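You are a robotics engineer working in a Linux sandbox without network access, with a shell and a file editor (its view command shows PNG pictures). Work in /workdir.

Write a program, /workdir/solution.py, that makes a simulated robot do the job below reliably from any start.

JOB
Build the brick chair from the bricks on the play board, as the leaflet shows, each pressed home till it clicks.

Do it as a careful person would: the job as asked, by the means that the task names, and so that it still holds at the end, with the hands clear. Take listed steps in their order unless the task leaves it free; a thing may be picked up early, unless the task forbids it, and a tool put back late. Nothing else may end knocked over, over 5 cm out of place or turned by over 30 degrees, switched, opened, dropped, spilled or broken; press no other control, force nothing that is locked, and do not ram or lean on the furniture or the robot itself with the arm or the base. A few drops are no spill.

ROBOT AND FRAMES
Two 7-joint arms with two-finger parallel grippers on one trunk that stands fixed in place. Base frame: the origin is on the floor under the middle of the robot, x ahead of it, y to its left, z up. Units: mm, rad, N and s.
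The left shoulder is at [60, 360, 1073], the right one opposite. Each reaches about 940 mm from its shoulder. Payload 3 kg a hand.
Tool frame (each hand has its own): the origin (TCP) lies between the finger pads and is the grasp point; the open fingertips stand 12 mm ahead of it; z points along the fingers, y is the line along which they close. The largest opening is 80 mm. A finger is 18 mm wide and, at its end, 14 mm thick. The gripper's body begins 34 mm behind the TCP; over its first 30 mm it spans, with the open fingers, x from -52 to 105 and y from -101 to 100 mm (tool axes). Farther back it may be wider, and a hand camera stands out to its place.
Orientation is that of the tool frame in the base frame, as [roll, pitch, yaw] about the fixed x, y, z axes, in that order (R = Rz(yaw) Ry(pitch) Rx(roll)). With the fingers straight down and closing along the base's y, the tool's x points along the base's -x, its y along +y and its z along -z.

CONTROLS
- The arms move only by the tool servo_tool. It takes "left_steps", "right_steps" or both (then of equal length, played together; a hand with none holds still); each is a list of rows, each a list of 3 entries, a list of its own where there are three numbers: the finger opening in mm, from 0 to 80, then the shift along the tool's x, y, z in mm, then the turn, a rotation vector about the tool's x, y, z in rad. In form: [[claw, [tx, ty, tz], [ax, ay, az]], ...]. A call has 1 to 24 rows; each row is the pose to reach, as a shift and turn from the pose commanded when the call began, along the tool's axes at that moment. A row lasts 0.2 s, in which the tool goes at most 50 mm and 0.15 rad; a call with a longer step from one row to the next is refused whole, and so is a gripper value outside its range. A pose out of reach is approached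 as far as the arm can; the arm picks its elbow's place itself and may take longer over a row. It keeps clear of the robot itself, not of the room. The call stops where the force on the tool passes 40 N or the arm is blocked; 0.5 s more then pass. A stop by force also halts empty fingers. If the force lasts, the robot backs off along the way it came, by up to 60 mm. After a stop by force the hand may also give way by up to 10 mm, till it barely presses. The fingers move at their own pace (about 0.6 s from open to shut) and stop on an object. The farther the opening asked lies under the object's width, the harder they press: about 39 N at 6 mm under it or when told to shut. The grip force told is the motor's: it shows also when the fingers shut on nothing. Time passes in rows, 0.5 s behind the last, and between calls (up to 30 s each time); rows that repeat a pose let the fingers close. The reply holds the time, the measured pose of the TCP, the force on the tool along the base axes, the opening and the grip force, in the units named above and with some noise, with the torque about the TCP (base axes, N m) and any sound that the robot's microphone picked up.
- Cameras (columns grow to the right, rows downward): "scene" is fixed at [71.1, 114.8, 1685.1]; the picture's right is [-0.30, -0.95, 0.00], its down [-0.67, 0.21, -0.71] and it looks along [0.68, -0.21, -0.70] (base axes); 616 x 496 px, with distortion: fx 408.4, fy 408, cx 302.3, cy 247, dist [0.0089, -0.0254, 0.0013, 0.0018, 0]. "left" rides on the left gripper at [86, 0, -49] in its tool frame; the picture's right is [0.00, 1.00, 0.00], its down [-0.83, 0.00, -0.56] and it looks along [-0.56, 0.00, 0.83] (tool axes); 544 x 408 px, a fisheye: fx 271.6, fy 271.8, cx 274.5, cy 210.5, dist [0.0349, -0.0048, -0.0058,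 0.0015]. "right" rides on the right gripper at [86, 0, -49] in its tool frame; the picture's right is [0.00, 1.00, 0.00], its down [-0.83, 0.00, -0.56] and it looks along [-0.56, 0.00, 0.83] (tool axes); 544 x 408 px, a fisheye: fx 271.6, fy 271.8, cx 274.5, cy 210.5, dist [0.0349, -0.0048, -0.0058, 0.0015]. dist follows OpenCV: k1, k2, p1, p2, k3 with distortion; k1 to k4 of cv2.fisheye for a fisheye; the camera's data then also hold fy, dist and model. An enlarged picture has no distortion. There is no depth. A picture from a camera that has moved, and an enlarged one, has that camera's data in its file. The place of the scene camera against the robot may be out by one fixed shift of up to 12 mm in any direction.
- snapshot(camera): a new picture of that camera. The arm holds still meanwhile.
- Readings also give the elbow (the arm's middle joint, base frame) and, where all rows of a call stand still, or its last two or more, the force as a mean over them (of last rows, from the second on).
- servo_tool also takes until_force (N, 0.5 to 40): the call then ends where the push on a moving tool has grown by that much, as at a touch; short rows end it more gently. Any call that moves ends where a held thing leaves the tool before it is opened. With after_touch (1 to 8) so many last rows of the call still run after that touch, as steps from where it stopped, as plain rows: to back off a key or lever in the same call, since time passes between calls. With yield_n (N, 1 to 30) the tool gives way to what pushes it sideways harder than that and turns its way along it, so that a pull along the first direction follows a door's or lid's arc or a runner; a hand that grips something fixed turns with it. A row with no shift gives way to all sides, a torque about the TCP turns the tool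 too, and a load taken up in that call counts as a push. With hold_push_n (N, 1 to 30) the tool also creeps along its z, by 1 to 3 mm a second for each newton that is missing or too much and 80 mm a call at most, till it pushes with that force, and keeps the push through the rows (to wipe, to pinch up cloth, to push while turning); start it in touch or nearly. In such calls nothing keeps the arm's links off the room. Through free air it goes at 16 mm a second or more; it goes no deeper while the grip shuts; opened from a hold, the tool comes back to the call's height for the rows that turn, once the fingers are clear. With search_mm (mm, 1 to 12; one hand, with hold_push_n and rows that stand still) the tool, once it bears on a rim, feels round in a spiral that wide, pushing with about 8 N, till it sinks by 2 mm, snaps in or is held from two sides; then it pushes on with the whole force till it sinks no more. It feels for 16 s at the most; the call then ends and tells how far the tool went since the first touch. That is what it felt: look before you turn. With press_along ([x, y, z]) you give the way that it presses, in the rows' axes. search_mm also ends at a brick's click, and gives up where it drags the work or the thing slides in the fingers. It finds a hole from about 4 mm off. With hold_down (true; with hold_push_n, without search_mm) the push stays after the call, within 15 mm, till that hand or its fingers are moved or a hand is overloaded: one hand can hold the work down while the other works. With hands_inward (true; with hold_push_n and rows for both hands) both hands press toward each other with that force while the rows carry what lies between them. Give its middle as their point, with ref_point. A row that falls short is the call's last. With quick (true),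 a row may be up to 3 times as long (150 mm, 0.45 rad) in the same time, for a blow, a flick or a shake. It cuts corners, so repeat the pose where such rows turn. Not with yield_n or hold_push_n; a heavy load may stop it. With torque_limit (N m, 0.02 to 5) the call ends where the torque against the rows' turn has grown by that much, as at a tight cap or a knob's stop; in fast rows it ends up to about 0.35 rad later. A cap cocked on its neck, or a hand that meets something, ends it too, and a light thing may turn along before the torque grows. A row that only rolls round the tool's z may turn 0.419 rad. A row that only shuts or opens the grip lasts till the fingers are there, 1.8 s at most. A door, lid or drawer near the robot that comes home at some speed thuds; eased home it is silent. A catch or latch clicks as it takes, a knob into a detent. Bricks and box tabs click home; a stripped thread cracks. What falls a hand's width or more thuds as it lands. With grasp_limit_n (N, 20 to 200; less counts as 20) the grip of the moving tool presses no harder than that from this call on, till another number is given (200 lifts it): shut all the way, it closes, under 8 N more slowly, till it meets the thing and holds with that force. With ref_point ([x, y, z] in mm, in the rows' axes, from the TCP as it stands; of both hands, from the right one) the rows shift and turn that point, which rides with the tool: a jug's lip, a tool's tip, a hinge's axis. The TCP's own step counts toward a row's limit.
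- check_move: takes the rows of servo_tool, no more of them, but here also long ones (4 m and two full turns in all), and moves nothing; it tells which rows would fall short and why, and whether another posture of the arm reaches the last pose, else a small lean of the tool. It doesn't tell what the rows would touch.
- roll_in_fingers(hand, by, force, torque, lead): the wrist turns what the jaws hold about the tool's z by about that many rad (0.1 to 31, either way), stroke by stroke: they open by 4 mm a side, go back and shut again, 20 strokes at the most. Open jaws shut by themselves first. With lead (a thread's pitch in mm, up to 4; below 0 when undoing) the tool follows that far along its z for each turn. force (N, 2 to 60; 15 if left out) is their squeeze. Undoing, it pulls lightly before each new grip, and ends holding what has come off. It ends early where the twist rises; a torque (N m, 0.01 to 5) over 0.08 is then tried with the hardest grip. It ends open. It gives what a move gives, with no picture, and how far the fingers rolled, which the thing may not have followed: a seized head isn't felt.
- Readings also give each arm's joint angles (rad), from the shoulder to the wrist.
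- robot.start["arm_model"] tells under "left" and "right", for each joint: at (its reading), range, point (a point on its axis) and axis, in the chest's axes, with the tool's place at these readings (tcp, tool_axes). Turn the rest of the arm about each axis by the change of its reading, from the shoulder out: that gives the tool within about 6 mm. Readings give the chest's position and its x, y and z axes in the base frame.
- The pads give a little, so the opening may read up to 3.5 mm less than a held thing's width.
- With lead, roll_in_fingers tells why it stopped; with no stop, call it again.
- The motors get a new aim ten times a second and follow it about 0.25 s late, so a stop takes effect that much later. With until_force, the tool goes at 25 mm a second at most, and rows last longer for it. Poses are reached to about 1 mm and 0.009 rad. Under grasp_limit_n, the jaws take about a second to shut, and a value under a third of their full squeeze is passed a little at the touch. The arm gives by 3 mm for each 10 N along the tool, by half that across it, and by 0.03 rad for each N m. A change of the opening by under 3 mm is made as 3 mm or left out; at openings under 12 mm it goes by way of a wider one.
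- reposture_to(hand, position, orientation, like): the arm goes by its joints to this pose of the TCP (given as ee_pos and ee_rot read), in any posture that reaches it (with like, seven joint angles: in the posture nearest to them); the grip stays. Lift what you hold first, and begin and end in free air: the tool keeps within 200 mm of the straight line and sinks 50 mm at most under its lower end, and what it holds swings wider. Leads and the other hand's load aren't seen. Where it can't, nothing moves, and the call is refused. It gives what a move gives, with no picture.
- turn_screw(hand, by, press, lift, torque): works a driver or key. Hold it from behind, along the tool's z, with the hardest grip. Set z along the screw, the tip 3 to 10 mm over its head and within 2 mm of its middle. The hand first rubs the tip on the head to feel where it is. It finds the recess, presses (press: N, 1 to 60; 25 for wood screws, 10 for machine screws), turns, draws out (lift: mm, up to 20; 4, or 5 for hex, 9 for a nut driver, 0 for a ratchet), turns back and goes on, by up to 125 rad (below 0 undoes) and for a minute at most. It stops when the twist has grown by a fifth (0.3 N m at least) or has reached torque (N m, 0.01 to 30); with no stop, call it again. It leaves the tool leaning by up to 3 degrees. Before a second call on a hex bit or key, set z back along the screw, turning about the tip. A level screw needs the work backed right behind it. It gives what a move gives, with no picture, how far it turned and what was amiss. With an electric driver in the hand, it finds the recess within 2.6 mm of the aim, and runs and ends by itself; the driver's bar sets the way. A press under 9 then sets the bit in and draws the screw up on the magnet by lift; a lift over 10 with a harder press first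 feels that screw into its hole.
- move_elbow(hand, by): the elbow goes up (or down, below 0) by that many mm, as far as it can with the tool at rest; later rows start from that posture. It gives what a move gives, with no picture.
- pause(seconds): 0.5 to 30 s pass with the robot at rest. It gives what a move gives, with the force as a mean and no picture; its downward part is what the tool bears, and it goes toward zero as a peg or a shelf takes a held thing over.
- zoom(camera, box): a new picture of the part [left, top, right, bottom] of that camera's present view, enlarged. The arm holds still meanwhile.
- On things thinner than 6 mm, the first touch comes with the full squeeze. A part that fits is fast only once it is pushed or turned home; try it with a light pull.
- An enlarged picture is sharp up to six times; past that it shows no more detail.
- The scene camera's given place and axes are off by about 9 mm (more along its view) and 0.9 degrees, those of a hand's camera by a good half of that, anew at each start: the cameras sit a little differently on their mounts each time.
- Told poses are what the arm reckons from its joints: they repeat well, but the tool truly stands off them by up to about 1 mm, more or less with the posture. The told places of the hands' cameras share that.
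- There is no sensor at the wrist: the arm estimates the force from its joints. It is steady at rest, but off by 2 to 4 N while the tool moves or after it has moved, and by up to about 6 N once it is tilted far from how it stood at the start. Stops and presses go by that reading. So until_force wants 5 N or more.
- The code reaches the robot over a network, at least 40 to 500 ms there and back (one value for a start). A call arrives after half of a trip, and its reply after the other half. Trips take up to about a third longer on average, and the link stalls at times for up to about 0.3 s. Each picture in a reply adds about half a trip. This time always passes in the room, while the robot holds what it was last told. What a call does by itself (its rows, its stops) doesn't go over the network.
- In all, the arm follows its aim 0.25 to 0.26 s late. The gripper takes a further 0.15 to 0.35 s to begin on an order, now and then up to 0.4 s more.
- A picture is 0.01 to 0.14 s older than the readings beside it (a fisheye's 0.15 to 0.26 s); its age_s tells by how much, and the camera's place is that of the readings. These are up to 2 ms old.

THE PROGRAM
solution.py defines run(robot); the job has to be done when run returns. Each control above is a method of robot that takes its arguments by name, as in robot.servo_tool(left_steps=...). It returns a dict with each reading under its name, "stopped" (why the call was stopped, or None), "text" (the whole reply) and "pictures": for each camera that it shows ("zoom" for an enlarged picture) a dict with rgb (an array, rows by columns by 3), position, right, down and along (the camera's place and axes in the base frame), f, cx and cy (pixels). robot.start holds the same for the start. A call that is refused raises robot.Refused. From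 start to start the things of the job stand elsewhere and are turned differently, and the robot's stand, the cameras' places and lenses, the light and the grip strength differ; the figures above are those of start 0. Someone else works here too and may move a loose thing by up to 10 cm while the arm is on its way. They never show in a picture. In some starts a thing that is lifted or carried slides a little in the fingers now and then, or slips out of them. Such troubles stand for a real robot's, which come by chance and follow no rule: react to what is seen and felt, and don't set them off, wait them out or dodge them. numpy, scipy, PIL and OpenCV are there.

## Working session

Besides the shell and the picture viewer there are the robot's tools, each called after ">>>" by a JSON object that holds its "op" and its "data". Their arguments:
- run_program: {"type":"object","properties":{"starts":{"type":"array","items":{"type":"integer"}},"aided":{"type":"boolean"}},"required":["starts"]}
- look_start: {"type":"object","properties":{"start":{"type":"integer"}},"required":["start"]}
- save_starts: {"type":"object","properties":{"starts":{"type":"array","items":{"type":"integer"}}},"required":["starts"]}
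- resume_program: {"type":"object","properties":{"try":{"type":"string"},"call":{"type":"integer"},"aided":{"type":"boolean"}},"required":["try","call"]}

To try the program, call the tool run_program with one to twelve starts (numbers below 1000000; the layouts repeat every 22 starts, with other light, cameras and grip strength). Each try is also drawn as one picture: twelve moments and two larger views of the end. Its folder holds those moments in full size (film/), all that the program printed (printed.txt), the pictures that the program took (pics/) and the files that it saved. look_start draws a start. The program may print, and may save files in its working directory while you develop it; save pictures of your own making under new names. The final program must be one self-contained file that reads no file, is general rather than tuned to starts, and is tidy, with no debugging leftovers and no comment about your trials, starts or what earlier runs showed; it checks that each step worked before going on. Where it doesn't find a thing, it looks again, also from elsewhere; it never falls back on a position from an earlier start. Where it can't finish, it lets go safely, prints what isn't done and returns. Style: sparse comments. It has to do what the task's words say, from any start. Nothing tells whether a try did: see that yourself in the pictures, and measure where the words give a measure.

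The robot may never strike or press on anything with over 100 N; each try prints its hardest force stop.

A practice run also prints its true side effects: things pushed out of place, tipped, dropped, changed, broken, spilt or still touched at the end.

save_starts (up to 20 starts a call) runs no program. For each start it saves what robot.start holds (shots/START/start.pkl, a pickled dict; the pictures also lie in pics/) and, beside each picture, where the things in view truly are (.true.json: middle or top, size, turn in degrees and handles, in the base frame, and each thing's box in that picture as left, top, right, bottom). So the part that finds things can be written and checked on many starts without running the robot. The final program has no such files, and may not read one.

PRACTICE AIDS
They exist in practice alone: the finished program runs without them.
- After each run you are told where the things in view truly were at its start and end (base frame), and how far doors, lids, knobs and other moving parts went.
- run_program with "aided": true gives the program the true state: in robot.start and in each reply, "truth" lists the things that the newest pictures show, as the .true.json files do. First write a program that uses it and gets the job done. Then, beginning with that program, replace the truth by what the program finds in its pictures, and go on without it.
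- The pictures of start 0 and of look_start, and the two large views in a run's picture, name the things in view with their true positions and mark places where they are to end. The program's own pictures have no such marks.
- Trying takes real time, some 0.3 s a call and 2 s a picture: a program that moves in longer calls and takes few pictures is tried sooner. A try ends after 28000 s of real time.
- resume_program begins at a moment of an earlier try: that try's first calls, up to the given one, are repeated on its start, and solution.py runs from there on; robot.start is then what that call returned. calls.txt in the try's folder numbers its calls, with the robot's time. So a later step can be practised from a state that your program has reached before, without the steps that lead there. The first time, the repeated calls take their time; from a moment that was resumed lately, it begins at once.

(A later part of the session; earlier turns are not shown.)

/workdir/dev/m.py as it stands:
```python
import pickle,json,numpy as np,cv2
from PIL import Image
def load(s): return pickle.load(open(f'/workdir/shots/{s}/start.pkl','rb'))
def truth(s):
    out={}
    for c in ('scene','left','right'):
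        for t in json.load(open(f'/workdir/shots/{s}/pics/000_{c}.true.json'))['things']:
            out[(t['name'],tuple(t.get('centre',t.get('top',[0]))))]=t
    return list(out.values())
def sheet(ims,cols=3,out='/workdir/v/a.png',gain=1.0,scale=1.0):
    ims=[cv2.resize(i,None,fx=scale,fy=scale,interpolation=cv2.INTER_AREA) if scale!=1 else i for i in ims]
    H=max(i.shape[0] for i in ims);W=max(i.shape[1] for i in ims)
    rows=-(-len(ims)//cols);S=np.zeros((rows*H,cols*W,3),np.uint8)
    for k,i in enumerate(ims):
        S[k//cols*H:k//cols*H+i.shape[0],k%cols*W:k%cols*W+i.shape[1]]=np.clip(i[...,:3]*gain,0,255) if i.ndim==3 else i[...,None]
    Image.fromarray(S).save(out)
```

```bash
cd /workdir/dev; cat p4_scene.py; cat dbg.py; cat d.py; cat ed.py
```

```text
# ---------------------------------------------------------------- what lies on the table

BOARD_THICKNESS = 9.0
CELL = 2.0
SLOPES = [np.zeros(3), *circle(np.zeros(3), 0.22, 6)[0], *circle(np.zeros(3), 0.45, 10)[0]]


def grid(T, half, step=CELL):
    x, y = np.meshgrid(*(np.arange(-h, h + 0.01, step) for h in half[:2]))
    return apply(T, np.dstack([x, y, 0 * x]))


def look_down(view, cells, pieces=()):
    """Colours at a grid of points, and which of the points can be seen."""
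    seen = view.clear(cells.reshape(-1, 3)).reshape(cells.shape[:2])
    for kind, T in pieces:
        box = bounds(kind) + [[-4], [4]]
        seen &= ~crosses_box(apply(inv(T), cells.reshape(-1, 3)), apply(inv(T), view.eye), box).reshape(seen.shape)
    return sample(view.rgb, view.project(cells)), seen


def patches(mask, width, least):
    """Masks of the connected patches that are at least so many cells wide and large."""
    mask = cv2.morphologyEx(np.uint8(mask), cv2.MORPH_CLOSE, np.ones((3, 3)))
    labels, n = ndimage.label(cv2.morphologyEx(mask, cv2.MORPH_OPEN, np.ones((width, width))))
    sizes = np.bincount(labels.ravel(), minlength=n + 1)[1:]
    return [labels == k + 1 for k in np.argsort(-sizes) if sizes[k] >= least]


def stereo_points(views, heights):
    """Points on whatever shows edges, from pictures taken a few centimetres apart."""
    greys = [cv2.GaussianBlur(np.sqrt(v.rgb.mean(2)), (0, 0), 0.8) for v in views]
    strength = norm(views[0].edges(1.0))
    strength[(ndimage.maximum_filter(strength, 3) > strength) | (strength < 0.03)] = 0
    pixels = np.argwhere(strength)[:, ::-1].astype(float)
    pixels = pixels[views[0].rays(pixels)[:, 2] < -0.35]
    points = np.stack([views[0].at_height(pixels, z) for z in heights], 1)
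    around = np.mgrid[-4:5, -4:5].reshape(2, -1).T

    def patch(grey, where):
        values = sample(grey, where[:, None] + around)
        return unit(values - values.mean(1, keepdims=True))

    wanted = patch(greys[0], pixels)
    fit = np.min([[(patch(grey, view.project(points[:, k])) * wanted).sum(1) for k in range(len(heights))]
                  for view, grey in zip(views[1:], greys[1:])], axis=0).T
    best = fit.argmax(1)
    rival = np.where(np.abs(np.arange(len(heights)) - best[:, None]) > 5, fit, -1).max(1)
    points, fit = points[np.arange(len(best)), best], fit.max(1)
    sure = (fit > 0.9) & (1 - rival > 2.5 * (1 - fit) + 0.03) & (best > 0) & (best < len(heights) - 1)
    return points[sure & np.all([view.clear(points) for view in views], axis=0)]


def top_edges(kind):
    points, tangents = piece_edges(kind, 3, 8)
    top = points[:, 2] > kind.height + STUD_H / 2
    top |= (points[:, 2] == kind.height) & (np.abs(points[:, :2]) > half_size(kind)[:2] - 0.1).any(1)
    return points[top], tangents[top]


def base_guesses(view):
    """Level poses for the base plate, one for each green patch, at the distance that its size asks for."""
    level = flat(view.eye + [150, 0, -300], 0)
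    cells = grid(level, (400, 450), 1.5)
    rgb, seen = look_down(view, cells)
    for patch in patches(has_colour(rgb, "green") & seen, 5, 1000)[:3]:
        centre, size, angle = cv2.minAreaRect(np.float32(cells[patch][:, :2]))
        scale = np.sqrt(np.prod(2 * half_size(BASE)[:2] + 3) / np.prod(size))
        top = view.eye + (np.array([*centre, level[2, 3]]) - view.eye) * scale
        if 1.1 < max(size) / min(size) < 1.6 and scale < 2.2:
            yield flat(top - PLATE * UP, np.radians(angle + 90 * (size[1] > size[0])))


def confirm_base(view, guess):
    poses = [shifted(guess, (guess[:3, 3] - view.eye) * s) @ flat((0, 0, 0), a)
             for s in np.arange(-0.06, 0.061, 0.015) for a in np.arange(-0.1, 0.101, 0.025)]
    T, score = fit_body(view, alone(BASE), poses, 14, edges=top_edges(BASE))
    return T if score > 0.5 and tilt_of(T) < 0.3 and (colour_share(view, alone(BASE), T) or 0) > 0.5 else None


def white_near(view, base):
    ring = apply(base, np.vstack([circle(np.zeros(3), r, 120)[0] for r in (90, 105, 120)]))
    rgb = sample(view.rgb, view.project(ring))[view.clear(ring)]
    dim = rgb.min(1)
    return np.median(rgb[(dim >= np.percentile(dim, 45)) & (dim <= np.percentile(dim, 80))], axis=0)


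def board_outline(views, base):
    """Pose and half size of the white board on which the base plate lies."""
    cells = grid(flat(base[:3, 3], 0), (640, 640))
    votes, looks = np.zeros((2,) + cells.shape[:2])
    for view in views:
        rgb, seen = look_down(view, cells)
        rgb = rgb / white_near(view, base)
        votes += seen & (rgb.min(2) > 0.55) & (rgb.min(2) > 0.72 * rgb.max(2))
        looks += seen
    near = norm(cells - base[:3, 3]) < 120
    board = max(patches(votes > 0.7 * looks, 5, 2000), key=lambda patch: (patch & near).sum())
    centre, size, angle = cv2.minAreaRect(np.float32(cells[board][:, :2]))
    turn = np.radians(angle + 90 * (size[1] > size[0]))
    return flat([*centre, base[2, 3]], turn), np.sort(size)[::-1] / 2


@dataclass(eq=False)
class Piece:
    kind: Kind
    T: np.ndarray


class Scene:
    """The board, the chair as far as it stands, the loose pieces, and points on everything else."""

    def __init__(self, base, board, half):
        self.base, self.board, self.half = Piece(BASE, base), board, half
        self.built, self.loose, self.clutter = 1, [], np.zeros((0, 3))

    def parts(self, piece):
        return CHAIR[:self.built] if piece is self.base else alone(piece.kind)

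    def pieces(self, skip=None, built=None):
        chair = [] if skip is self.base else placed(CHAIR[:built or self.built], self.base.T)
        return chair + [(p.kind, p.T) for p in self.loose if p is not skip]

    def missing(self):
        return Counter(kind for kind, _ in CHAIR[self.built:]) - Counter(p.kind for p in self.loose)

    def inset(self, points):
        """How far inside the board's edge the points lie."""
        return (self.half - np.abs(apply(inv(self.board), points)[..., :2])).min(-1)

    def ground(self, points, margin=0.0):
        return self.board[2, 3] - BOARD_THICKNESS * (self.inset(points) < -margin)

    def support(self, points, skip=None, margin=0.0):
        """Height of whatever lies under the points."""
        z = self.ground(points, margin)
        for kind, T in self.pieces(skip):
            box = np.array([f(apply(pose(turn=(0, 0, -yaw_of(T))) @ T, corners(bounds(kind))), axis=0) for f in (np.min, np.max)])
            local = apply(pose(turn=(0, 0, -yaw_of(T))), points)
            over = (box_distance(local[..., :2], box[:, :2]) < margin) & (points[..., 2] > box[0, 2] + 2)
            z = np.where(over, np.maximum(z, box[1, 2]), z)
        return z

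    def misfit(self, kind, T):
        """Millimetres by which a piece at that pose would float, or sink into what is under it."""
        points = apply(T, skin(kind))
        gap = (points[:, 2] - self.support(points, margin=-2)).min()
        on_studs = points[:, 2].min() > self.board[2, 3] + 4
        return max(gap, -gap - STUD_H * on_studs, 0)

    def set_clutter(self, points):
        points = points[(points[:, 2] > self.board[2, 3] + 15) & (self.inset(points) < 0)]
        points = points[cKDTree(points).query(points, 7)[0][:, -1] < 20]
        drops = np.arange(0, 400, 20)[:, None, None] * UP
        points = (points - drops).reshape(-1, 3)
        points = points[points[:, 2] > self.board[2, 3]]
        self.clutter = points[np.unique(np.rint(points / 12), axis=0, return_index=True)[1]]

    def add(self, piece):
        self.loose = [p for p in self.loose if not overlap((p.kind, p.T), (piece.kind, piece.T))] + [piece]
        self.clutter = self.clutter[box_distance(apply(inv(piece.T), self.clutter), bounds(piece.kind)) > 25]

    def white(self, view):
        rgb, seen = look_down(view, grid(self.board, self.half - 10, 10), self.pieces())
        return np.percentile(rgb[seen].min(1), 60) if seen.sum() > 30 else np.percentile(view.rgb.min(2), 85)

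    def sightings(self, view, colour, margin):
        """Points on each patch of that colour that no known piece accounts for, the likeliest first."""
        cells = grid(shifted(self.board, 10 * UP), self.half + margin)
        alike = (colour, "yellow", "orange") if colour == "brown" else (colour,)
        rgb, seen = look_down(view, cells, [p for p in self.pieces() if p[0].colour in alike])
        rgb = cv2.GaussianBlur(rgb, (0, 0), 1.3) / self.white(view)
        mask = seen & has_colour(rgb, colour, 1.0)
        warmth = np.minimum(rgb @ np.float32([0.3, 0.7, -1]), 0.15)
        if colour == "brown":
            table = seen & (self.inset(cells) < 0) & (rgb.max(2) < 0.45)
            mask &= warmth > 0.025 + np.percentile(np.r_[warmth[table], 0], 70) * (self.inset(cells) < 8)
        found = [p for p in patches(mask, 6, 110)
                 if np.ptp(cells[p], axis=0).max() < 270 and unit(view.eye - cells[p].mean(0))[2] > 0.6]
        return [cells[p] for p in sorted(found, key=lambda p: -min(self.inset(cells[p]).max(), 0) - 600 * warmth[p].mean())]

    def levels(self, eye, point):
        """Where along a sight line a piece could lie: on the ground, or on the pieces that the line passes over."""
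        heights = self.board[2, 3] + np.arange(10, 140, 4.0)
        line = eye + (point - eye) * ((heights - eye[2]) / (point[2] - eye[2]))[:, None]
        under = self.support(line, margin=-4)
        resting = line[(np.abs(heights - under - 12) <= 2) & (under > self.board[2, 3])]
        return [np.r_[point[:2], self.ground(point) + 12], *resting]

    def identify(self, view, colour, patch):
        """The piece that an enlarged picture shows at a coloured patch, or None."""
        found, chair = [], placed(self.parts(self.base), self.base.T)
        radius, edges = norm(patch - patch.mean(0)).max(), top_edges(POST)
        for centre in self.levels(view.eye, patch.mean(0)):
            squares = [(pose(centre, slope) @ flat((0, 0, -10), yaw), *edges)
                       for slope in SLOPES for yaw in np.arange(0, np.pi / 2, 0.1)]
            probes = [fit_edges([(view, *edges)], T, 1.2, (T, [9] * 3 + [0.1] * 3))
                      for T in match_poses(view, squares, 12 + radius / 4, 3)]
            grain = pose(centre, turn_of(max(probes, key=lambda f: f[1])[0]))
            for kind in (k for k in KINDS[1:] if k.colour == colour):
                window = 14 + min(abs(radius - norm(half_size(kind)[:2])), 50)
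                poses = [grain @ pose((0, 0, -10), (0, 0, yaw)) @ pose(turn=(0, pitch, spin))
                         for yaw in (0, np.pi / 2)[:1 + (kind.nx > 2)]
                         for pitch in (0, -0.05, 0.05) for spin in (0, -0.025, 0.025)]
                T, score = fit_body(view, alone(kind), poses, window, edges=top_edges(kind))
                score -= 0.015 * max(self.misfit(kind, T) - 3, 0)
                fresh = not any(overlap((kind, T), part) for part in chair)
                if score > 0.5 and fresh and (colour_share(view, alone(kind), T) or 0) > 0.45:
                    found.append((score + 0.15 * (kind.nx > 2), Piece(kind, T)))
        return max(found, key=lambda f: f[0])[1] if found else None


import pickle as _pk, time as _tm, sys as _sys, traceback as _tb
np.set_printoptions(precision=2, suppress=True, linewidth=200)
_log = open('log.txt', 'w'); _views = []; _n = [0]; _truth = [None]; _t0 = _tm.process_time(); _w0 = _tm.time()
def say(*a): _log.write(' '.join(str(x) for x in a) + '\n'); _log.flush()
_print = print
def print(*a): say('!!', *a); _print(*a)
def show(T): return f'{T[:3,3]} y{np.degrees(yaw_of(T)):.1f} t{np.degrees(T[:2,2])}'
_call0 = Arm.call
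def _call(self, control, **k):
    t0 = self.aim
    if _tm.time() - _w0 > 4200 or _n[0] > 1800: raise SystemExit('guard')
    r = _call0(self, control, **k); _n[0] += 1
    if r.get('truth'): _truth[0] = r['truth']
    if control not in ('zoom', 'snapshot', 'pause', 'check_move') or control == 'check_move' and r.get(self.side + ' hand would fall short') or r.get('heard'):
        st = k.get(self.side + '_steps'); e = ''
        if st and control == 'servo_tool':
            d = t0 @ pose(st[-1][1], st[-1][2]); e = f'rows {len(st)} err {self.tool[:3,3]-d[:3,3]} {norm(turn_of(inv(d)@self.tool))*1000:.0f}'
            if len(st) > 5: e += f' tw {self.twist(self.tool)[1]:.2f} j7 {r[self.side + "_joint angles"][6]:.2f}'
            if _goal[0] is not None and _b[0].held: e += f' REL {(apply(self.tool, _b[0].held.T[:3,3]) - apply(_goal[0], _b[0].held.T[:3,3])) @ flat((0,0,0), yaw_of(_goal[0]))[:3,:3]} rot {np.round(1000*turn_of(inv(_goal[0])@self.tool))}'
        say(f"    #{_n[0]} {self.side[0]} {control[:5]} t{r.get('clock')} {self.tool[:3,3]} F{self.force} g{self.gap} {e}", {a: b for a, b in k.items() if 'steps' not in a} or '', r.get('heard') or '', (r['stopped'] or '')[:150], r['text'][:250] if control == 'check_move' else '', *[l[:200] for l in r['text'].split('\n') if 'short' in l or 'since' in l or 'reach' in l] if control != 'check_move' else '')
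    return r
Arm.call = _call
_view0 = Arm.view
def _view(self, points=None, margin=6.0):
    v = _view0(self, points, margin); v.n = _n[0]
    _views.append(dict(n=_n[0], side=self.side, jpg=cv2.imencode('.jpg', (v.rgb / self.gains + .5).astype('uint8'), [1, 97, cv2.IMWRITE_JPEG_SAMPLING_FACTOR, cv2.IMWRITE_JPEG_SAMPLING_FACTOR_444])[1], focal=v.focal, centre=v.centre, dist=v.dist, camera=v.camera, tool=v.tool, gap=v.gap, gains=self.gains, truth=_truth[0], state=_state()))
    return v
Arm.view = _view
_b = [None]; _goal = [None]
def _state():
    b = _b[0]
    if b is None or b.scene is None: return None
    s = b.scene
    return dict(base=s.base.T, board=s.board, half=s.half, built=s.built, loose=[(KINDS.index(p.kind), p.T) for p in s.loose], held=b.held and (KINDS.index(b.held.kind), b.held.T), clutter=s.clutter)
_fb = fit_body
def fit_body(view, parts, poses, window, *a, **k):
    T, s = _fb(view, parts, poses, window, *a, **k)
    say(f'   fit #{getattr(view,"n",0)} {_sys._getframe(1).f_code.co_name} {parts[0][0].name}+{len(parts)-1} w{window:.0f} s={s:.2f} {show(T)} d{T[:3,3]-poses[0][:3,3]}')
    return T, s
def _fmt(x):
    if isinstance(x, Grasp): return f'G({x.piece.kind.name} {show(x.piece.T)} {x.arm.side} cost {x.cost:.0f} open {x.opening:.0f} direct {x.direct} lean {np.degrees(lean_of(x.tool))[:2]} spare {x.arm.reach(x.tool):.0f})'
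    if isinstance(x, Piece): return f'{x.kind.name} {show(x.T)}'
    if isinstance(x, np.ndarray): return show(x) if x.shape == (4, 4) else str(x) if x.size < 5 else ''
    return str(x) if isinstance(x, (int, float, str)) else ''
def _wrap(name):
    f = getattr(Builder, name)
    def g(self, *a, **k):
        say(f'> {name} [built {self.scene and self.scene.built}, cpu {_tm.process_time()-_t0:.0f}]', *[_fmt(x) for x in a]); return f(self, *a, **k)
    setattr(Builder, name, g)
for _name in ('survey', 'search', 'pick', 'lay_down', 'mount', 'press_home', 'find_chair', 'slide', 'clear_away', 'inspect', 'tap', 'finish_part', 'turn_over'):
    if hasattr(Builder, _name): _wrap(_name)
_ph = Builder.press_home
def _press(self, goal):
    _goal[0] = goal; n = _n[0]
    try: ok = _ph(self, goal); say('PRESS', self.scene.built, round(ok, 1), _n[0] - n); return ok
    finally: _goal[0] = None
Builder.press_home = _press
_ta = Builder.take_aim
def _aim(self, slot):
    g = _ta(self, slot); g0 = self.scene.base.T @ slot @ inv(self.held.T); say('   AIM', (inv(g0) @ g)[:3,3], f'{1000*turn_of(inv(g0)@g)[2]:.0f}'); return g
Builder.take_aim = _aim
_as = Builder.astray
def _astray(self, view, index): d = _as(self, view, index); say('ASTRAY', index, d and round(d, 1)); return d
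Builder.astray = _astray
import signal as _sg
def _alarm(*a): raise SystemExit('guard')
try: _sg.signal(_sg.SIGALRM, _alarm); _sg.alarm(4500)
except Exception as _e: say('no alarm', _e)
_bi = Builder.__init__
def _init(self, robot): _bi(self, robot); _b[0] = self
Builder.__init__ = _init
_run0 = globals().get('run')
def run(robot):
    try: _run0(robot) if _run0 else Builder(robot).build()
    except BaseException: say(_tb.format_exc()); raise
    finally: say('END built', _b[0].scene and _b[0].scene.built, 'cpu', round(_tm.process_time() - _t0), 'wall', round(_tm.time() - _w0)); _pk.dump(dict(views=_views, state=_state()), open('dump.pkl', 'wb'))
from v import *
import re
def dump(run):
    D=pickle.load(open(f'/workdir/runs/{run}/dump.pkl','rb'));D['by']={v['n']:v for v in D['views']};return D
def view_of(d):
    v=View(dict(rgb=cv2.imdecode(d['jpg'],1),f=d['focal'][0],fy=d['focal'][1],cx=d['centre'][0],cy=d['centre'][1],dist=d['dist'],model='fisheye' if d['dist'] is not None else None),d['camera'],d['tool'],d['gap'],d['gains']);return v
def scene_of(s):
    sc=Scene(s['base'],s['board'],s['half']);sc.built=s['built'];sc.loose=[Piece(KINDS[k],T) for k,T in s['loose']];sc.clutter=s['clutter']
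    return sc,(s['held'] and Piece(KINDS[s['held'][0]],s['held'][1]))
class R0:
    Refused=ValueError
    def __init__(s,n): s.start=load(n%22)
def arms_of(n): r=R0(n);return [Arm(r,'left'),Arm(r,'right')]
def show(T): return f'{T[:3,3]} y{np.degrees(yaw_of(T)):.1f} t{np.degrees(T[:2,2])}'
def sub(p,a,b,n=1):
    p='/workdir/dev/'+p;s=open(p).read();assert s.count(a)>=1,(p,a);assert n==0 or s.count(a)==n,(p,a,s.count(a));open(p,'w').write(s.replace(a,b))
def between(p,a,b,new):
    p='/workdir/dev/'+p;s=open(p).read();i=s.index(a);j=s.index(b,i) if b else len(s);open(p,'w').write(s[:i]+new+s[j:])
```

```bash
cd /workdir/dev; cat p2_vision.py; cat v.py; cat ps.py
```

```text
# ---------------------------------------------------------------- pictures

def camera_pose(picture):
    T = np.eye(4)
    axes = np.array([picture["right"], picture["down"], picture["along"]], float).T
    T[:3, :3] = Rotation.from_matrix(axes).as_matrix()
    T[:3, 3] = picture["position"]
    return T


class View:
    """A picture with its lens and the pose of its camera."""

    def __init__(self, picture, camera, tool=None, gap=80.0, gains=1.0):
        self.rgb = np.asarray(picture["rgb"], np.float32) * np.float32(gains)
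        self.focal = np.array([picture["f"], picture.get("fy", picture["f"])], float)
        self.centre = np.array([picture["cx"], picture["cy"]], float)
        self.dist = picture["dist"] if picture.get("model") == "fisheye" else None
        self.size = np.array(self.rgb.shape[1::-1])
        self.camera, self.tool, self.gap = camera, tool, gap
        self._edges = {}

    @property
    def eye(self):
        return self.camera[:3, 3]

    def project(self, points):
        p = apply(inv(self.camera), points)
        if self.dist is None:
            return p[..., :2] / np.maximum(p[..., 2:], 1e-3) * self.focal + self.centre
        r = np.maximum(norm(p[..., :2]), 1e-9)
        angle = np.minimum(np.arctan2(r, p[..., 2]), 1.7)
        bent = angle * np.polyval([*self.dist[::-1], 1], angle ** 2)
        return p[..., :2] * (bent / r)[..., None] * self.focal + self.centre

    def rays(self, pixels):
        q = (np.asarray(pixels, float) - self.centre) / self.focal
        if self.dist is None:
            return unit(np.concatenate([q, np.ones_like(q[..., :1])], -1)) @ self.camera[:3, :3].T
        angle = bent = norm(q)
        for _ in range(6):
            angle = bent / np.polyval([*self.dist[::-1], 1], angle ** 2)
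        ray = np.concatenate([unit(q) * np.sin(angle)[..., None], np.cos(angle)[..., None]], -1)
        return ray @ self.camera[:3, :3].T

    def at_height(self, pixels, z):
        ray = self.rays(pixels)
        return self.eye + ray * ((z - self.eye[2]) / np.minimum(ray[..., 2], -1e-3))[..., None]

    def inside(self, pixels, border=3):
        ok = np.all((pixels > border) & (pixels < self.size - 1 - border), axis=-1)
        if self.dist is not None:
            ok &= norm((pixels - self.centre) / self.focal) < 1.03
        return ok

    def scale(self, point):
        """Pixels to the millimetre at a point."""
        a, b = self.project([point, point + self.camera[:3, 0]])
        return norm(b - a)

    def edges(self, blur):
        """Colour gradients as doubled-angle vectors, so that an edge's sign plays no part."""
        if blur not in self._edges:
            image = cv2.GaussianBlur(np.sqrt(self.rgb + 8), (0, 0), blur)
            gx, gy = (cv2.Sobel(image, -1, *d, ksize=3, scale=blur / 8) for d in ((1, 0), (0, 1)))
            self._edges[blur] = np.dstack([(gx * gx - gy * gy).sum(2), 2 * (gx * gy).sum(2)])
        return self._edges[blur]

    def clear(self, points, pieces=()):
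        """Which points are in the picture and hidden neither by the hand nor by the given pieces."""
        seen = self.inside(self.project(points))
        if self.tool is not None:
            back = inv(self.tool)
            for box in finger_shadows(self.gap):
                seen &= ~crosses_box(apply(back, points), apply(back, self.eye), box)
        for kind, T in pieces:
            back = inv(T)
            seen &= ~crosses_piece(apply(back, points), apply(back, self.eye), kind, 0.8)
        return seen


def sample(image, pixels):
    pixels = np.asarray(pixels, np.float32)
    grid = pixels.reshape(-1, 1, 2) if pixels.ndim < 3 else pixels
    values = cv2.remap(image, grid, None, cv2.INTER_LINEAR, borderMode=cv2.BORDER_REPLICATE)
    return values.reshape(pixels.shape[:-1] + image.shape[2:])


def finger_shadows(gap):
    boxes = [np.array([[-34, -104, -110], [34, 104, -35.0]])]
    for (y0, y1, z0, z1) in ((0.8, 16, -9, 13), (6, 23, -20, -8), (12, 29, -50, -19)):
        box = np.array([[-11.5, gap / 2 + y0, z0], [11.5, gap / 2 + y1, z1]])
        boxes += [box, np.sort(box * [1, -1, 1], axis=0)]
    return boxes


# Hue in degrees, saturation, and brightness against the board.
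COLOURS = {"green": ((100, 170), (0.25, 1), (0.12, 9)), "yellow": ((27.5, 50), (0.45, 1), (0.5, 9)),
           "orange": ((11, 27.5), (0.63, 1), (0.55, 9)), "red": ((-20, 10), (0.5, 1), (0.3, 9)),
           "brown": ((12, 32), (0.24, 0.75), (0.16, 0.62))}


def has_colour(rgb, colour, white=None):
    hsv = cv2.cvtColor(np.float32(rgb).reshape(-1, 1, 3), cv2.COLOR_RGB2HSV).reshape(np.shape(rgb))
    values = [wrap(hsv[..., 0], 360), hsv[..., 1]] + ([hsv[..., 2] / white] if white else [])
    return np.all([(low <= v) & (v <= high) for v, (low, high) in zip(values, COLOURS[colour])], axis=0)


def colour_share(view, parts, T, white=None, others=()):
    """Share of a body's outline that shows the right colour; None where too little of it is in sight."""
    pieces, right = placed(parts, T), []
    for k, (kind, P) in enumerate(pieces):
        points = apply(P, surface(bounds(kind, False) + [[2.5], [-2.5]], 4))
        points = points[view.clear(points, [*others, *pieces[:k], *pieces[k + 1:]])]
        if len(points):
            right.extend(has_colour(sample(view.rgb, view.project(points)), kind.colour, white))
    return np.mean(right) if len(right) > 40 else None


# ---------------------------------------------------------------- fitting edge models

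@lru_cache(None)
def piece_edges(kind, step=1.6, around=16):
    c = corners(bounds(kind, False))
    parts = [segment(a, b, step) for a, b in itertools.combinations(c, 2) if np.sum(a != b) == 1]
    for x, y in studs(kind):
        top = np.array([x, y, kind.height + STUD_H])
        parts += [circle(top, HOLE_R, around), circle(top, STUD_R, around),
                  circle(top - STUD_H * UP, STUD_R, around)]
    return tuple(np.vstack(p) for p in zip(*parts))


def visible_edges(view, parts, T, others=()):
    """Points and tangents, in T's frame, of the edges that show on parts joined as one body."""
    found = []
    for k, (kind, slot) in enumerate(parts):
        points, tangents = piece_edges(kind)
        seen = np.flatnonzero(~crosses_piece(points, apply(inv(T @ slot), view.eye), kind, -0.05))
        seen = seen[view.clear(apply(T @ slot, points[seen]), [*others, *placed(parts[:k] + parts[k + 1:], T)])]
        found.append((apply(slot, points[seen]), tangents[seen] @ slot[:3, :3].T))
    return tuple(np.vstack(f) for f in zip(*found))


def normals_in(view, points, tangents):
    pixels = view.project(points)
    along = unit(view.project(points + 0.1 * tangents) - pixels)
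    return pixels, np.stack([-along[..., 1], along[..., 0]], -1)


def doubled(normals):
    x, y = normals[..., 0], normals[..., 1]
    return np.stack([x * x - y * y, 2 * x * y], -1)


def edge_candidates(view, pixels, normals, reach):
    """Offsets and strengths of the picture's edges along each normal."""
    offsets = np.arange(-np.ceil(reach) - 1, np.ceil(reach) + 2)
    field = sample(view.edges(1.0), pixels[:, None] + offsets[:, None] * normals[:, None])
    g = np.sqrt(np.maximum((field * doubled(normals)[:, None]).sum(-1), 0))
    a, b, c = g[:, :-2], g[:, 1:-1], g[:, 2:]
    peak = (b >= a) & (b > c)
    place = offsets[1:-1] + np.where(peak, 0.5 * (a - c) / np.minimum(a - 2 * b + c, -1e-6), 0)
    return place, peak * b * b / (b * b + 0.02)


def fit_edges(models, T, reach, prior=None):
    """Moves pose T till its edges lie on the pictures' edges.

    models lists (view, points, tangents) in T's frame; reach is the doubt in mm;
    prior is (pose, six deviations along its axes). Returns the pose and a score from 0 to 1.
    """
    score, floor = 0.0, 0.22
    for width in (reach, max(reach / 2.5, floor), floor):
        jac, place, strength, scale = [], [], [], []
        for view, points, tangents in models:
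            if len(points) < 10:
                continue
            px = view.scale(apply(T, points.mean(0)))
            pixels, normals = normals_in(view, apply(T, points), tangents @ T[:3, :3].T)
            nudges = [pose(d[:3], d[3:]) for d in np.eye(6) * 1e-4]
            jac.append(np.stack([((view.project(apply(T @ d, points)) - pixels) * normals).sum(1)
                                 for d in nudges], 1) / 1e-4 / px)
            where, how = edge_candidates(view, pixels, normals, 2.5 * width * px + 1)
            best = np.argsort(-how * np.exp(-(where / (3 * width * px + 2)) ** 2), axis=1)[:, :4]
            place.append(np.take_along_axis(where, best, 1) / px)
            strength.append(np.take_along_axis(how, best, 1))
            scale.append(np.full(len(points), px))
        if not jac:
            return T, 0.0
        jac, place, strength, scale = (np.concatenate(v) for v in (jac, place, strength, scale))
        step = np.zeros(6)
        for spread in np.geomspace(width, max(width / 2.5, floor), 10):
            sigma = np.maximum(spread, 0.6 / scale)
            match = strength * np.exp(-0.5 * ((place - (jac @ step)[:, None]) / sigma[:, None]) ** 2)
            total = match.sum(1) + 1e-9
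            weight = total / (total + 0.3) / sigma ** 2 / 20
            H = jac.T @ (jac * weight[:, None]) + np.diag([1e-3] * 3 + [1.0] * 3)
            g = jac.T @ (weight * (match * place).sum(1) / total)
            if prior is not None:
                off, firmness = inv(T) @ prior[0], np.asarray(prior[1], float) ** -2
                H, g = H + np.diag(firmness), g + firmness * np.r_[off[:3, 3], turn_of(off)]
            step = np.linalg.solve(H, g)
        T, score = T @ pose(step[:3], step[3:]), match.max(1).mean()
    return T, score


def fit_body(view, parts, poses, window, others=(), edges=None, doubt=(9, 9, 9, 0.1, 0.1, 0.1)):
    """The pose of a body, sought within window mm of the given poses, and the fit's score."""
    def fit(T, reach):
        return fit_edges([(view, *visible_edges(view, parts, T, others))], T, reach, (T, doubt))

    def merit(found):
        return found[1] + 0.5 * (colour_share(view, parts, found[0], others=others) or 0)

    edges = edges or visible_edges(view, parts, poses[0], others)
    if len(edges[0]) < 40:
        return poses[0], 0.0
    sparse = [e[::len(e) // 500 + 1] for e in edges]
    fits = [fit(T, 1.5) for T in match_poses(view, [(T, *sparse) for T in poses], window, 2)]
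    best = fit(max(fits, key=lambda f: f[1])[0], 0.8)
    # Studs repeat, so a fit may sit a whole stud off.
    steps = [side * PITCH * np.eye(3)[k] for k, n in enumerate(parts[0][0][2:4]) if n > 2 for side in (1, -1)]
    for _ in range(4 if steps else 0):
        rival = max((fit(best[0] @ pose(step), 0.8) for step in steps), key=merit)
        if merit(rival) < merit(best) + 0.01:
            break
        best = rival
    return best


def match_poses(view, models, window, keep=5):
    """Slides each (pose, points, tangents) over the picture by up to window mm; returns the best poses."""
    anchor = apply(models[0][0], models[0][1].mean(0))
    px = view.scale(anchor)
    shrink = min(1.0, 1.3 / px)
    field = view.edges(round(max(1.0, 0.3 * px), 1))
    field = cv2.resize(field / (norm(field)[..., None] + 0.03), None, fx=shrink, fy=shrink, interpolation=cv2.INTER_AREA)
    field = cv2.GaussianBlur(field, (0, 0), 0.8)
    w = int(np.ceil(window * px * shrink))
    padded = np.pad(field[..., 0] - 1j * field[..., 1], w + 1).astype(np.complex64)
    windows = np.lib.stride_tricks.sliding_window_view(padded, (2 * w + 1, 2 * w + 1))
    found = []
    for T, points, tangents in models:
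        pixels, normals = normals_in(view, apply(T, points), tangents @ T[:3, :3].T)
        x, y = np.clip(np.rint((pixels + 0.5) * shrink + 0.5).astype(int), 0, np.array(windows.shape[1::-1]) - 1).T
        wanted = (doubled(normals) @ [1, 1j]).astype(np.complex64)
        score = (wanted @ windows[y, x].reshape(len(x), -1)).real.reshape(2 * w + 1, -1) / len(x)
        for _ in range(2):
            row, col = np.unravel_index(score.argmax(), score.shape)
            found.append((score[row, col], T, apply(T, points.mean(0)), np.array([col - w, row - w]) / shrink))
            score[max(row - 8, 0):row + 9, max(col - 8, 0):col + 9] = -1
    best = []
    for _, T, centre, slide in sorted(found, key=lambda f: -f[0])[:60]:
        ray = view.rays(view.project(centre) + slide)
        T = shifted(T, view.eye + ray * norm(centre - view.eye) - centre)
        if all(norm(T[:3, 3] - P[:3, 3]) > 3 or norm(turn_of(inv(P) @ T)) > 0.2 for P in best):
            best.append(T)
            if len(best) == keep:
                break
    return best


# ---------------------------------------------------------------- camera calibration on the fingers

# Straight edges of one shut finger, and the front edge of the gripper's body, in the tool frame.
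FINGER_EDGES = np.array([
    [8.3, 11.9, 7.90, 8.3, 3.4, 7.90], [8.9, 8.15, 7.5, 8.9, 8.1, -6.5], [8.8, 12.9, 7.1, 8.8, 13.0, -6.5],
    [8.1, 6.72, -8.2, -8.8, 6.78, -8.15], [-8.8, 6.2, -7.48, -8.8, 3.3, -7.48],
    [8.85, 14.33, -8.2, 10.35, 22.88, -23.38], [9.05, 6.57, -8.06, 10.25, 15.46, -23.38],
    [-8.4, 6.55, -7.8, -9.3, 12.62, -18.4], [10.4, 23.45, -24.3, 10.4, 23.48, -32.2],
    [10.5, 15.9, -25.2, 10.5, 15.9, -32.1], [10.55, 14.4, -24.72, 10.55, 11.4, -24.72]]).reshape(-1, 2, 3)
BODY_EDGE = ((14.6, -30, -35.98), (14.6, 30, -35.98))


def hand_edges(gap):
    points, tangents = (np.vstack(p) for p in zip(*(segment(a, b, 0.7) for a, b in FINGER_EDGES)))
    points = points + [0, gap / 2, 0]
    body = segment(*BODY_EDGE, 1.0)
    return np.vstack([points, points * [1, -1, 1], body[0]]), np.vstack([tangents, tangents * [1, -1, 1], body[1]])


def fit_mount(views):
    """From views set at the told mount (tool frame): the true mount and the fit's score."""
    def fit(T, *options):
        models = []
        for view in views:
            points, tangents = hand_edges(view.gap)
            seen = view.inside(view.project(apply(T, points)))
            models.append((view, points[seen], tangents[seen]))
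        return fit_edges(models, T, *options)

    first, told = views[0], views[0].camera
    tries = [(pose(first.eye * s), *hand_edges(first.gap)) for s in np.arange(-0.18, 0.19, 0.015)]
    fits = [fit(T, 2.0, (np.eye(4), [8] * 3 + [0.008] * 3)) for T in match_poses(first, tries, 16)]
    T, score = fit(max(fits, key=lambda f: f[1])[0], 0.8)
    return inv(T) @ told, score
import sys,pickle,json,glob,time
from PIL import Image
for f in sorted(glob.glob('/workdir/dev/p[0-9]_*.py')): exec(compile(open(f).read(),f,'exec'))
from m import sheet,truth,load
np.set_printoptions(precision=2,suppress=True,linewidth=200)
def kind_of(t):
    return [k for k in KINDS if k.colour in t['name'] and sorted([k.nx*16,k.ny*16])==sorted(t['size'][:2]) and abs(k.height+4.2-t['size'][2])<2][0]
def true_pose(t):
    k=kind_of(t); y=np.radians(t['yaw'])+(np.pi/2 if k is BASE else 0)
    return flat(np.array(t['centre'])-[0,0,(k.height+STUD_H)/2],y)
def draw(view,items,up=1,col=(0,255,255)):
    im=np.clip(view.rgb*min(2.0,230/np.percentile(view.rgb,98)),0,255).astype('uint8')
    im=cv2.resize(im,None,fx=up,fy=up,interpolation=cv2.INTER_CUBIC)
    for pts in items:
        for u in (view.project(pts)+.5)*up-.5:
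            if 0<=u[0]<im.shape[1]-1 and 0<=u[1]<im.shape[0]-1: im[int(u[1]+.5),int(u[0]+.5)]=col; 
            if up>1 and 0<=u[0]<im.shape[1]-2 and 0<=u[1]<im.shape[0]-2: im[int(u[1]):int(u[1])+2,int(u[0]):int(u[0])+2]=col
    return im
def hyps(view,kind,c,tilts=((0,0),),n=None):
    out=[]
    per=np.pi/2 if kind.nx==kind.ny else np.pi
    for a,b in tilts:
        for y in np.arange(0,per,1.6/(kind.nx*8)):
            T=pose(c)@flat((0,0,0),y)@pose(turn=(a,b,0))@pose((0,0,-kind.height/2))
            out.append((T,*visible_edges(view,kind,T,step=3,around=8)))
    return out
import re,sys,glob,numpy as np
for f in sys.argv[1:]:
    L=open(f+'/log.txt').read().split('\n');cur=None
    for l in L:
        if l.startswith('> press_home'): cur=[];prev=None
        elif l.startswith('PRESS') and cur is not None:
            print(f.split('start')[1],*l.split()[1:3],side,' '.join(cur));cur=None
        elif cur is not None and 'REL' in l:
            r=np.array(re.search(r'REL \[([^\]]*)\]',l)[1].split(),float);F=np.array(re.search(r' F\[([^\]]*)\]',l)[1].split(),float);side=l.split()[1]
            rot=re.search(r'err \[[^\]]*\] (\d+)',l)[1]
            if r[2]>5.3: F0=F;prev=r;continue
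            if prev is not None: cur.append(f'\n      ({prev[0]:.1f},{prev[1]:.1f})>({r[0]:.1f},{r[1]:.1f})');prev=None
            cur.append((f'S[{r[0]:.1f},{r[1]:.1f} r{rot}]' if 'search' in l else '')+f'{r[2]:.1f}/{F[2]-F0[2]:.0f}'+('*' if 'click' in l else ''))
```

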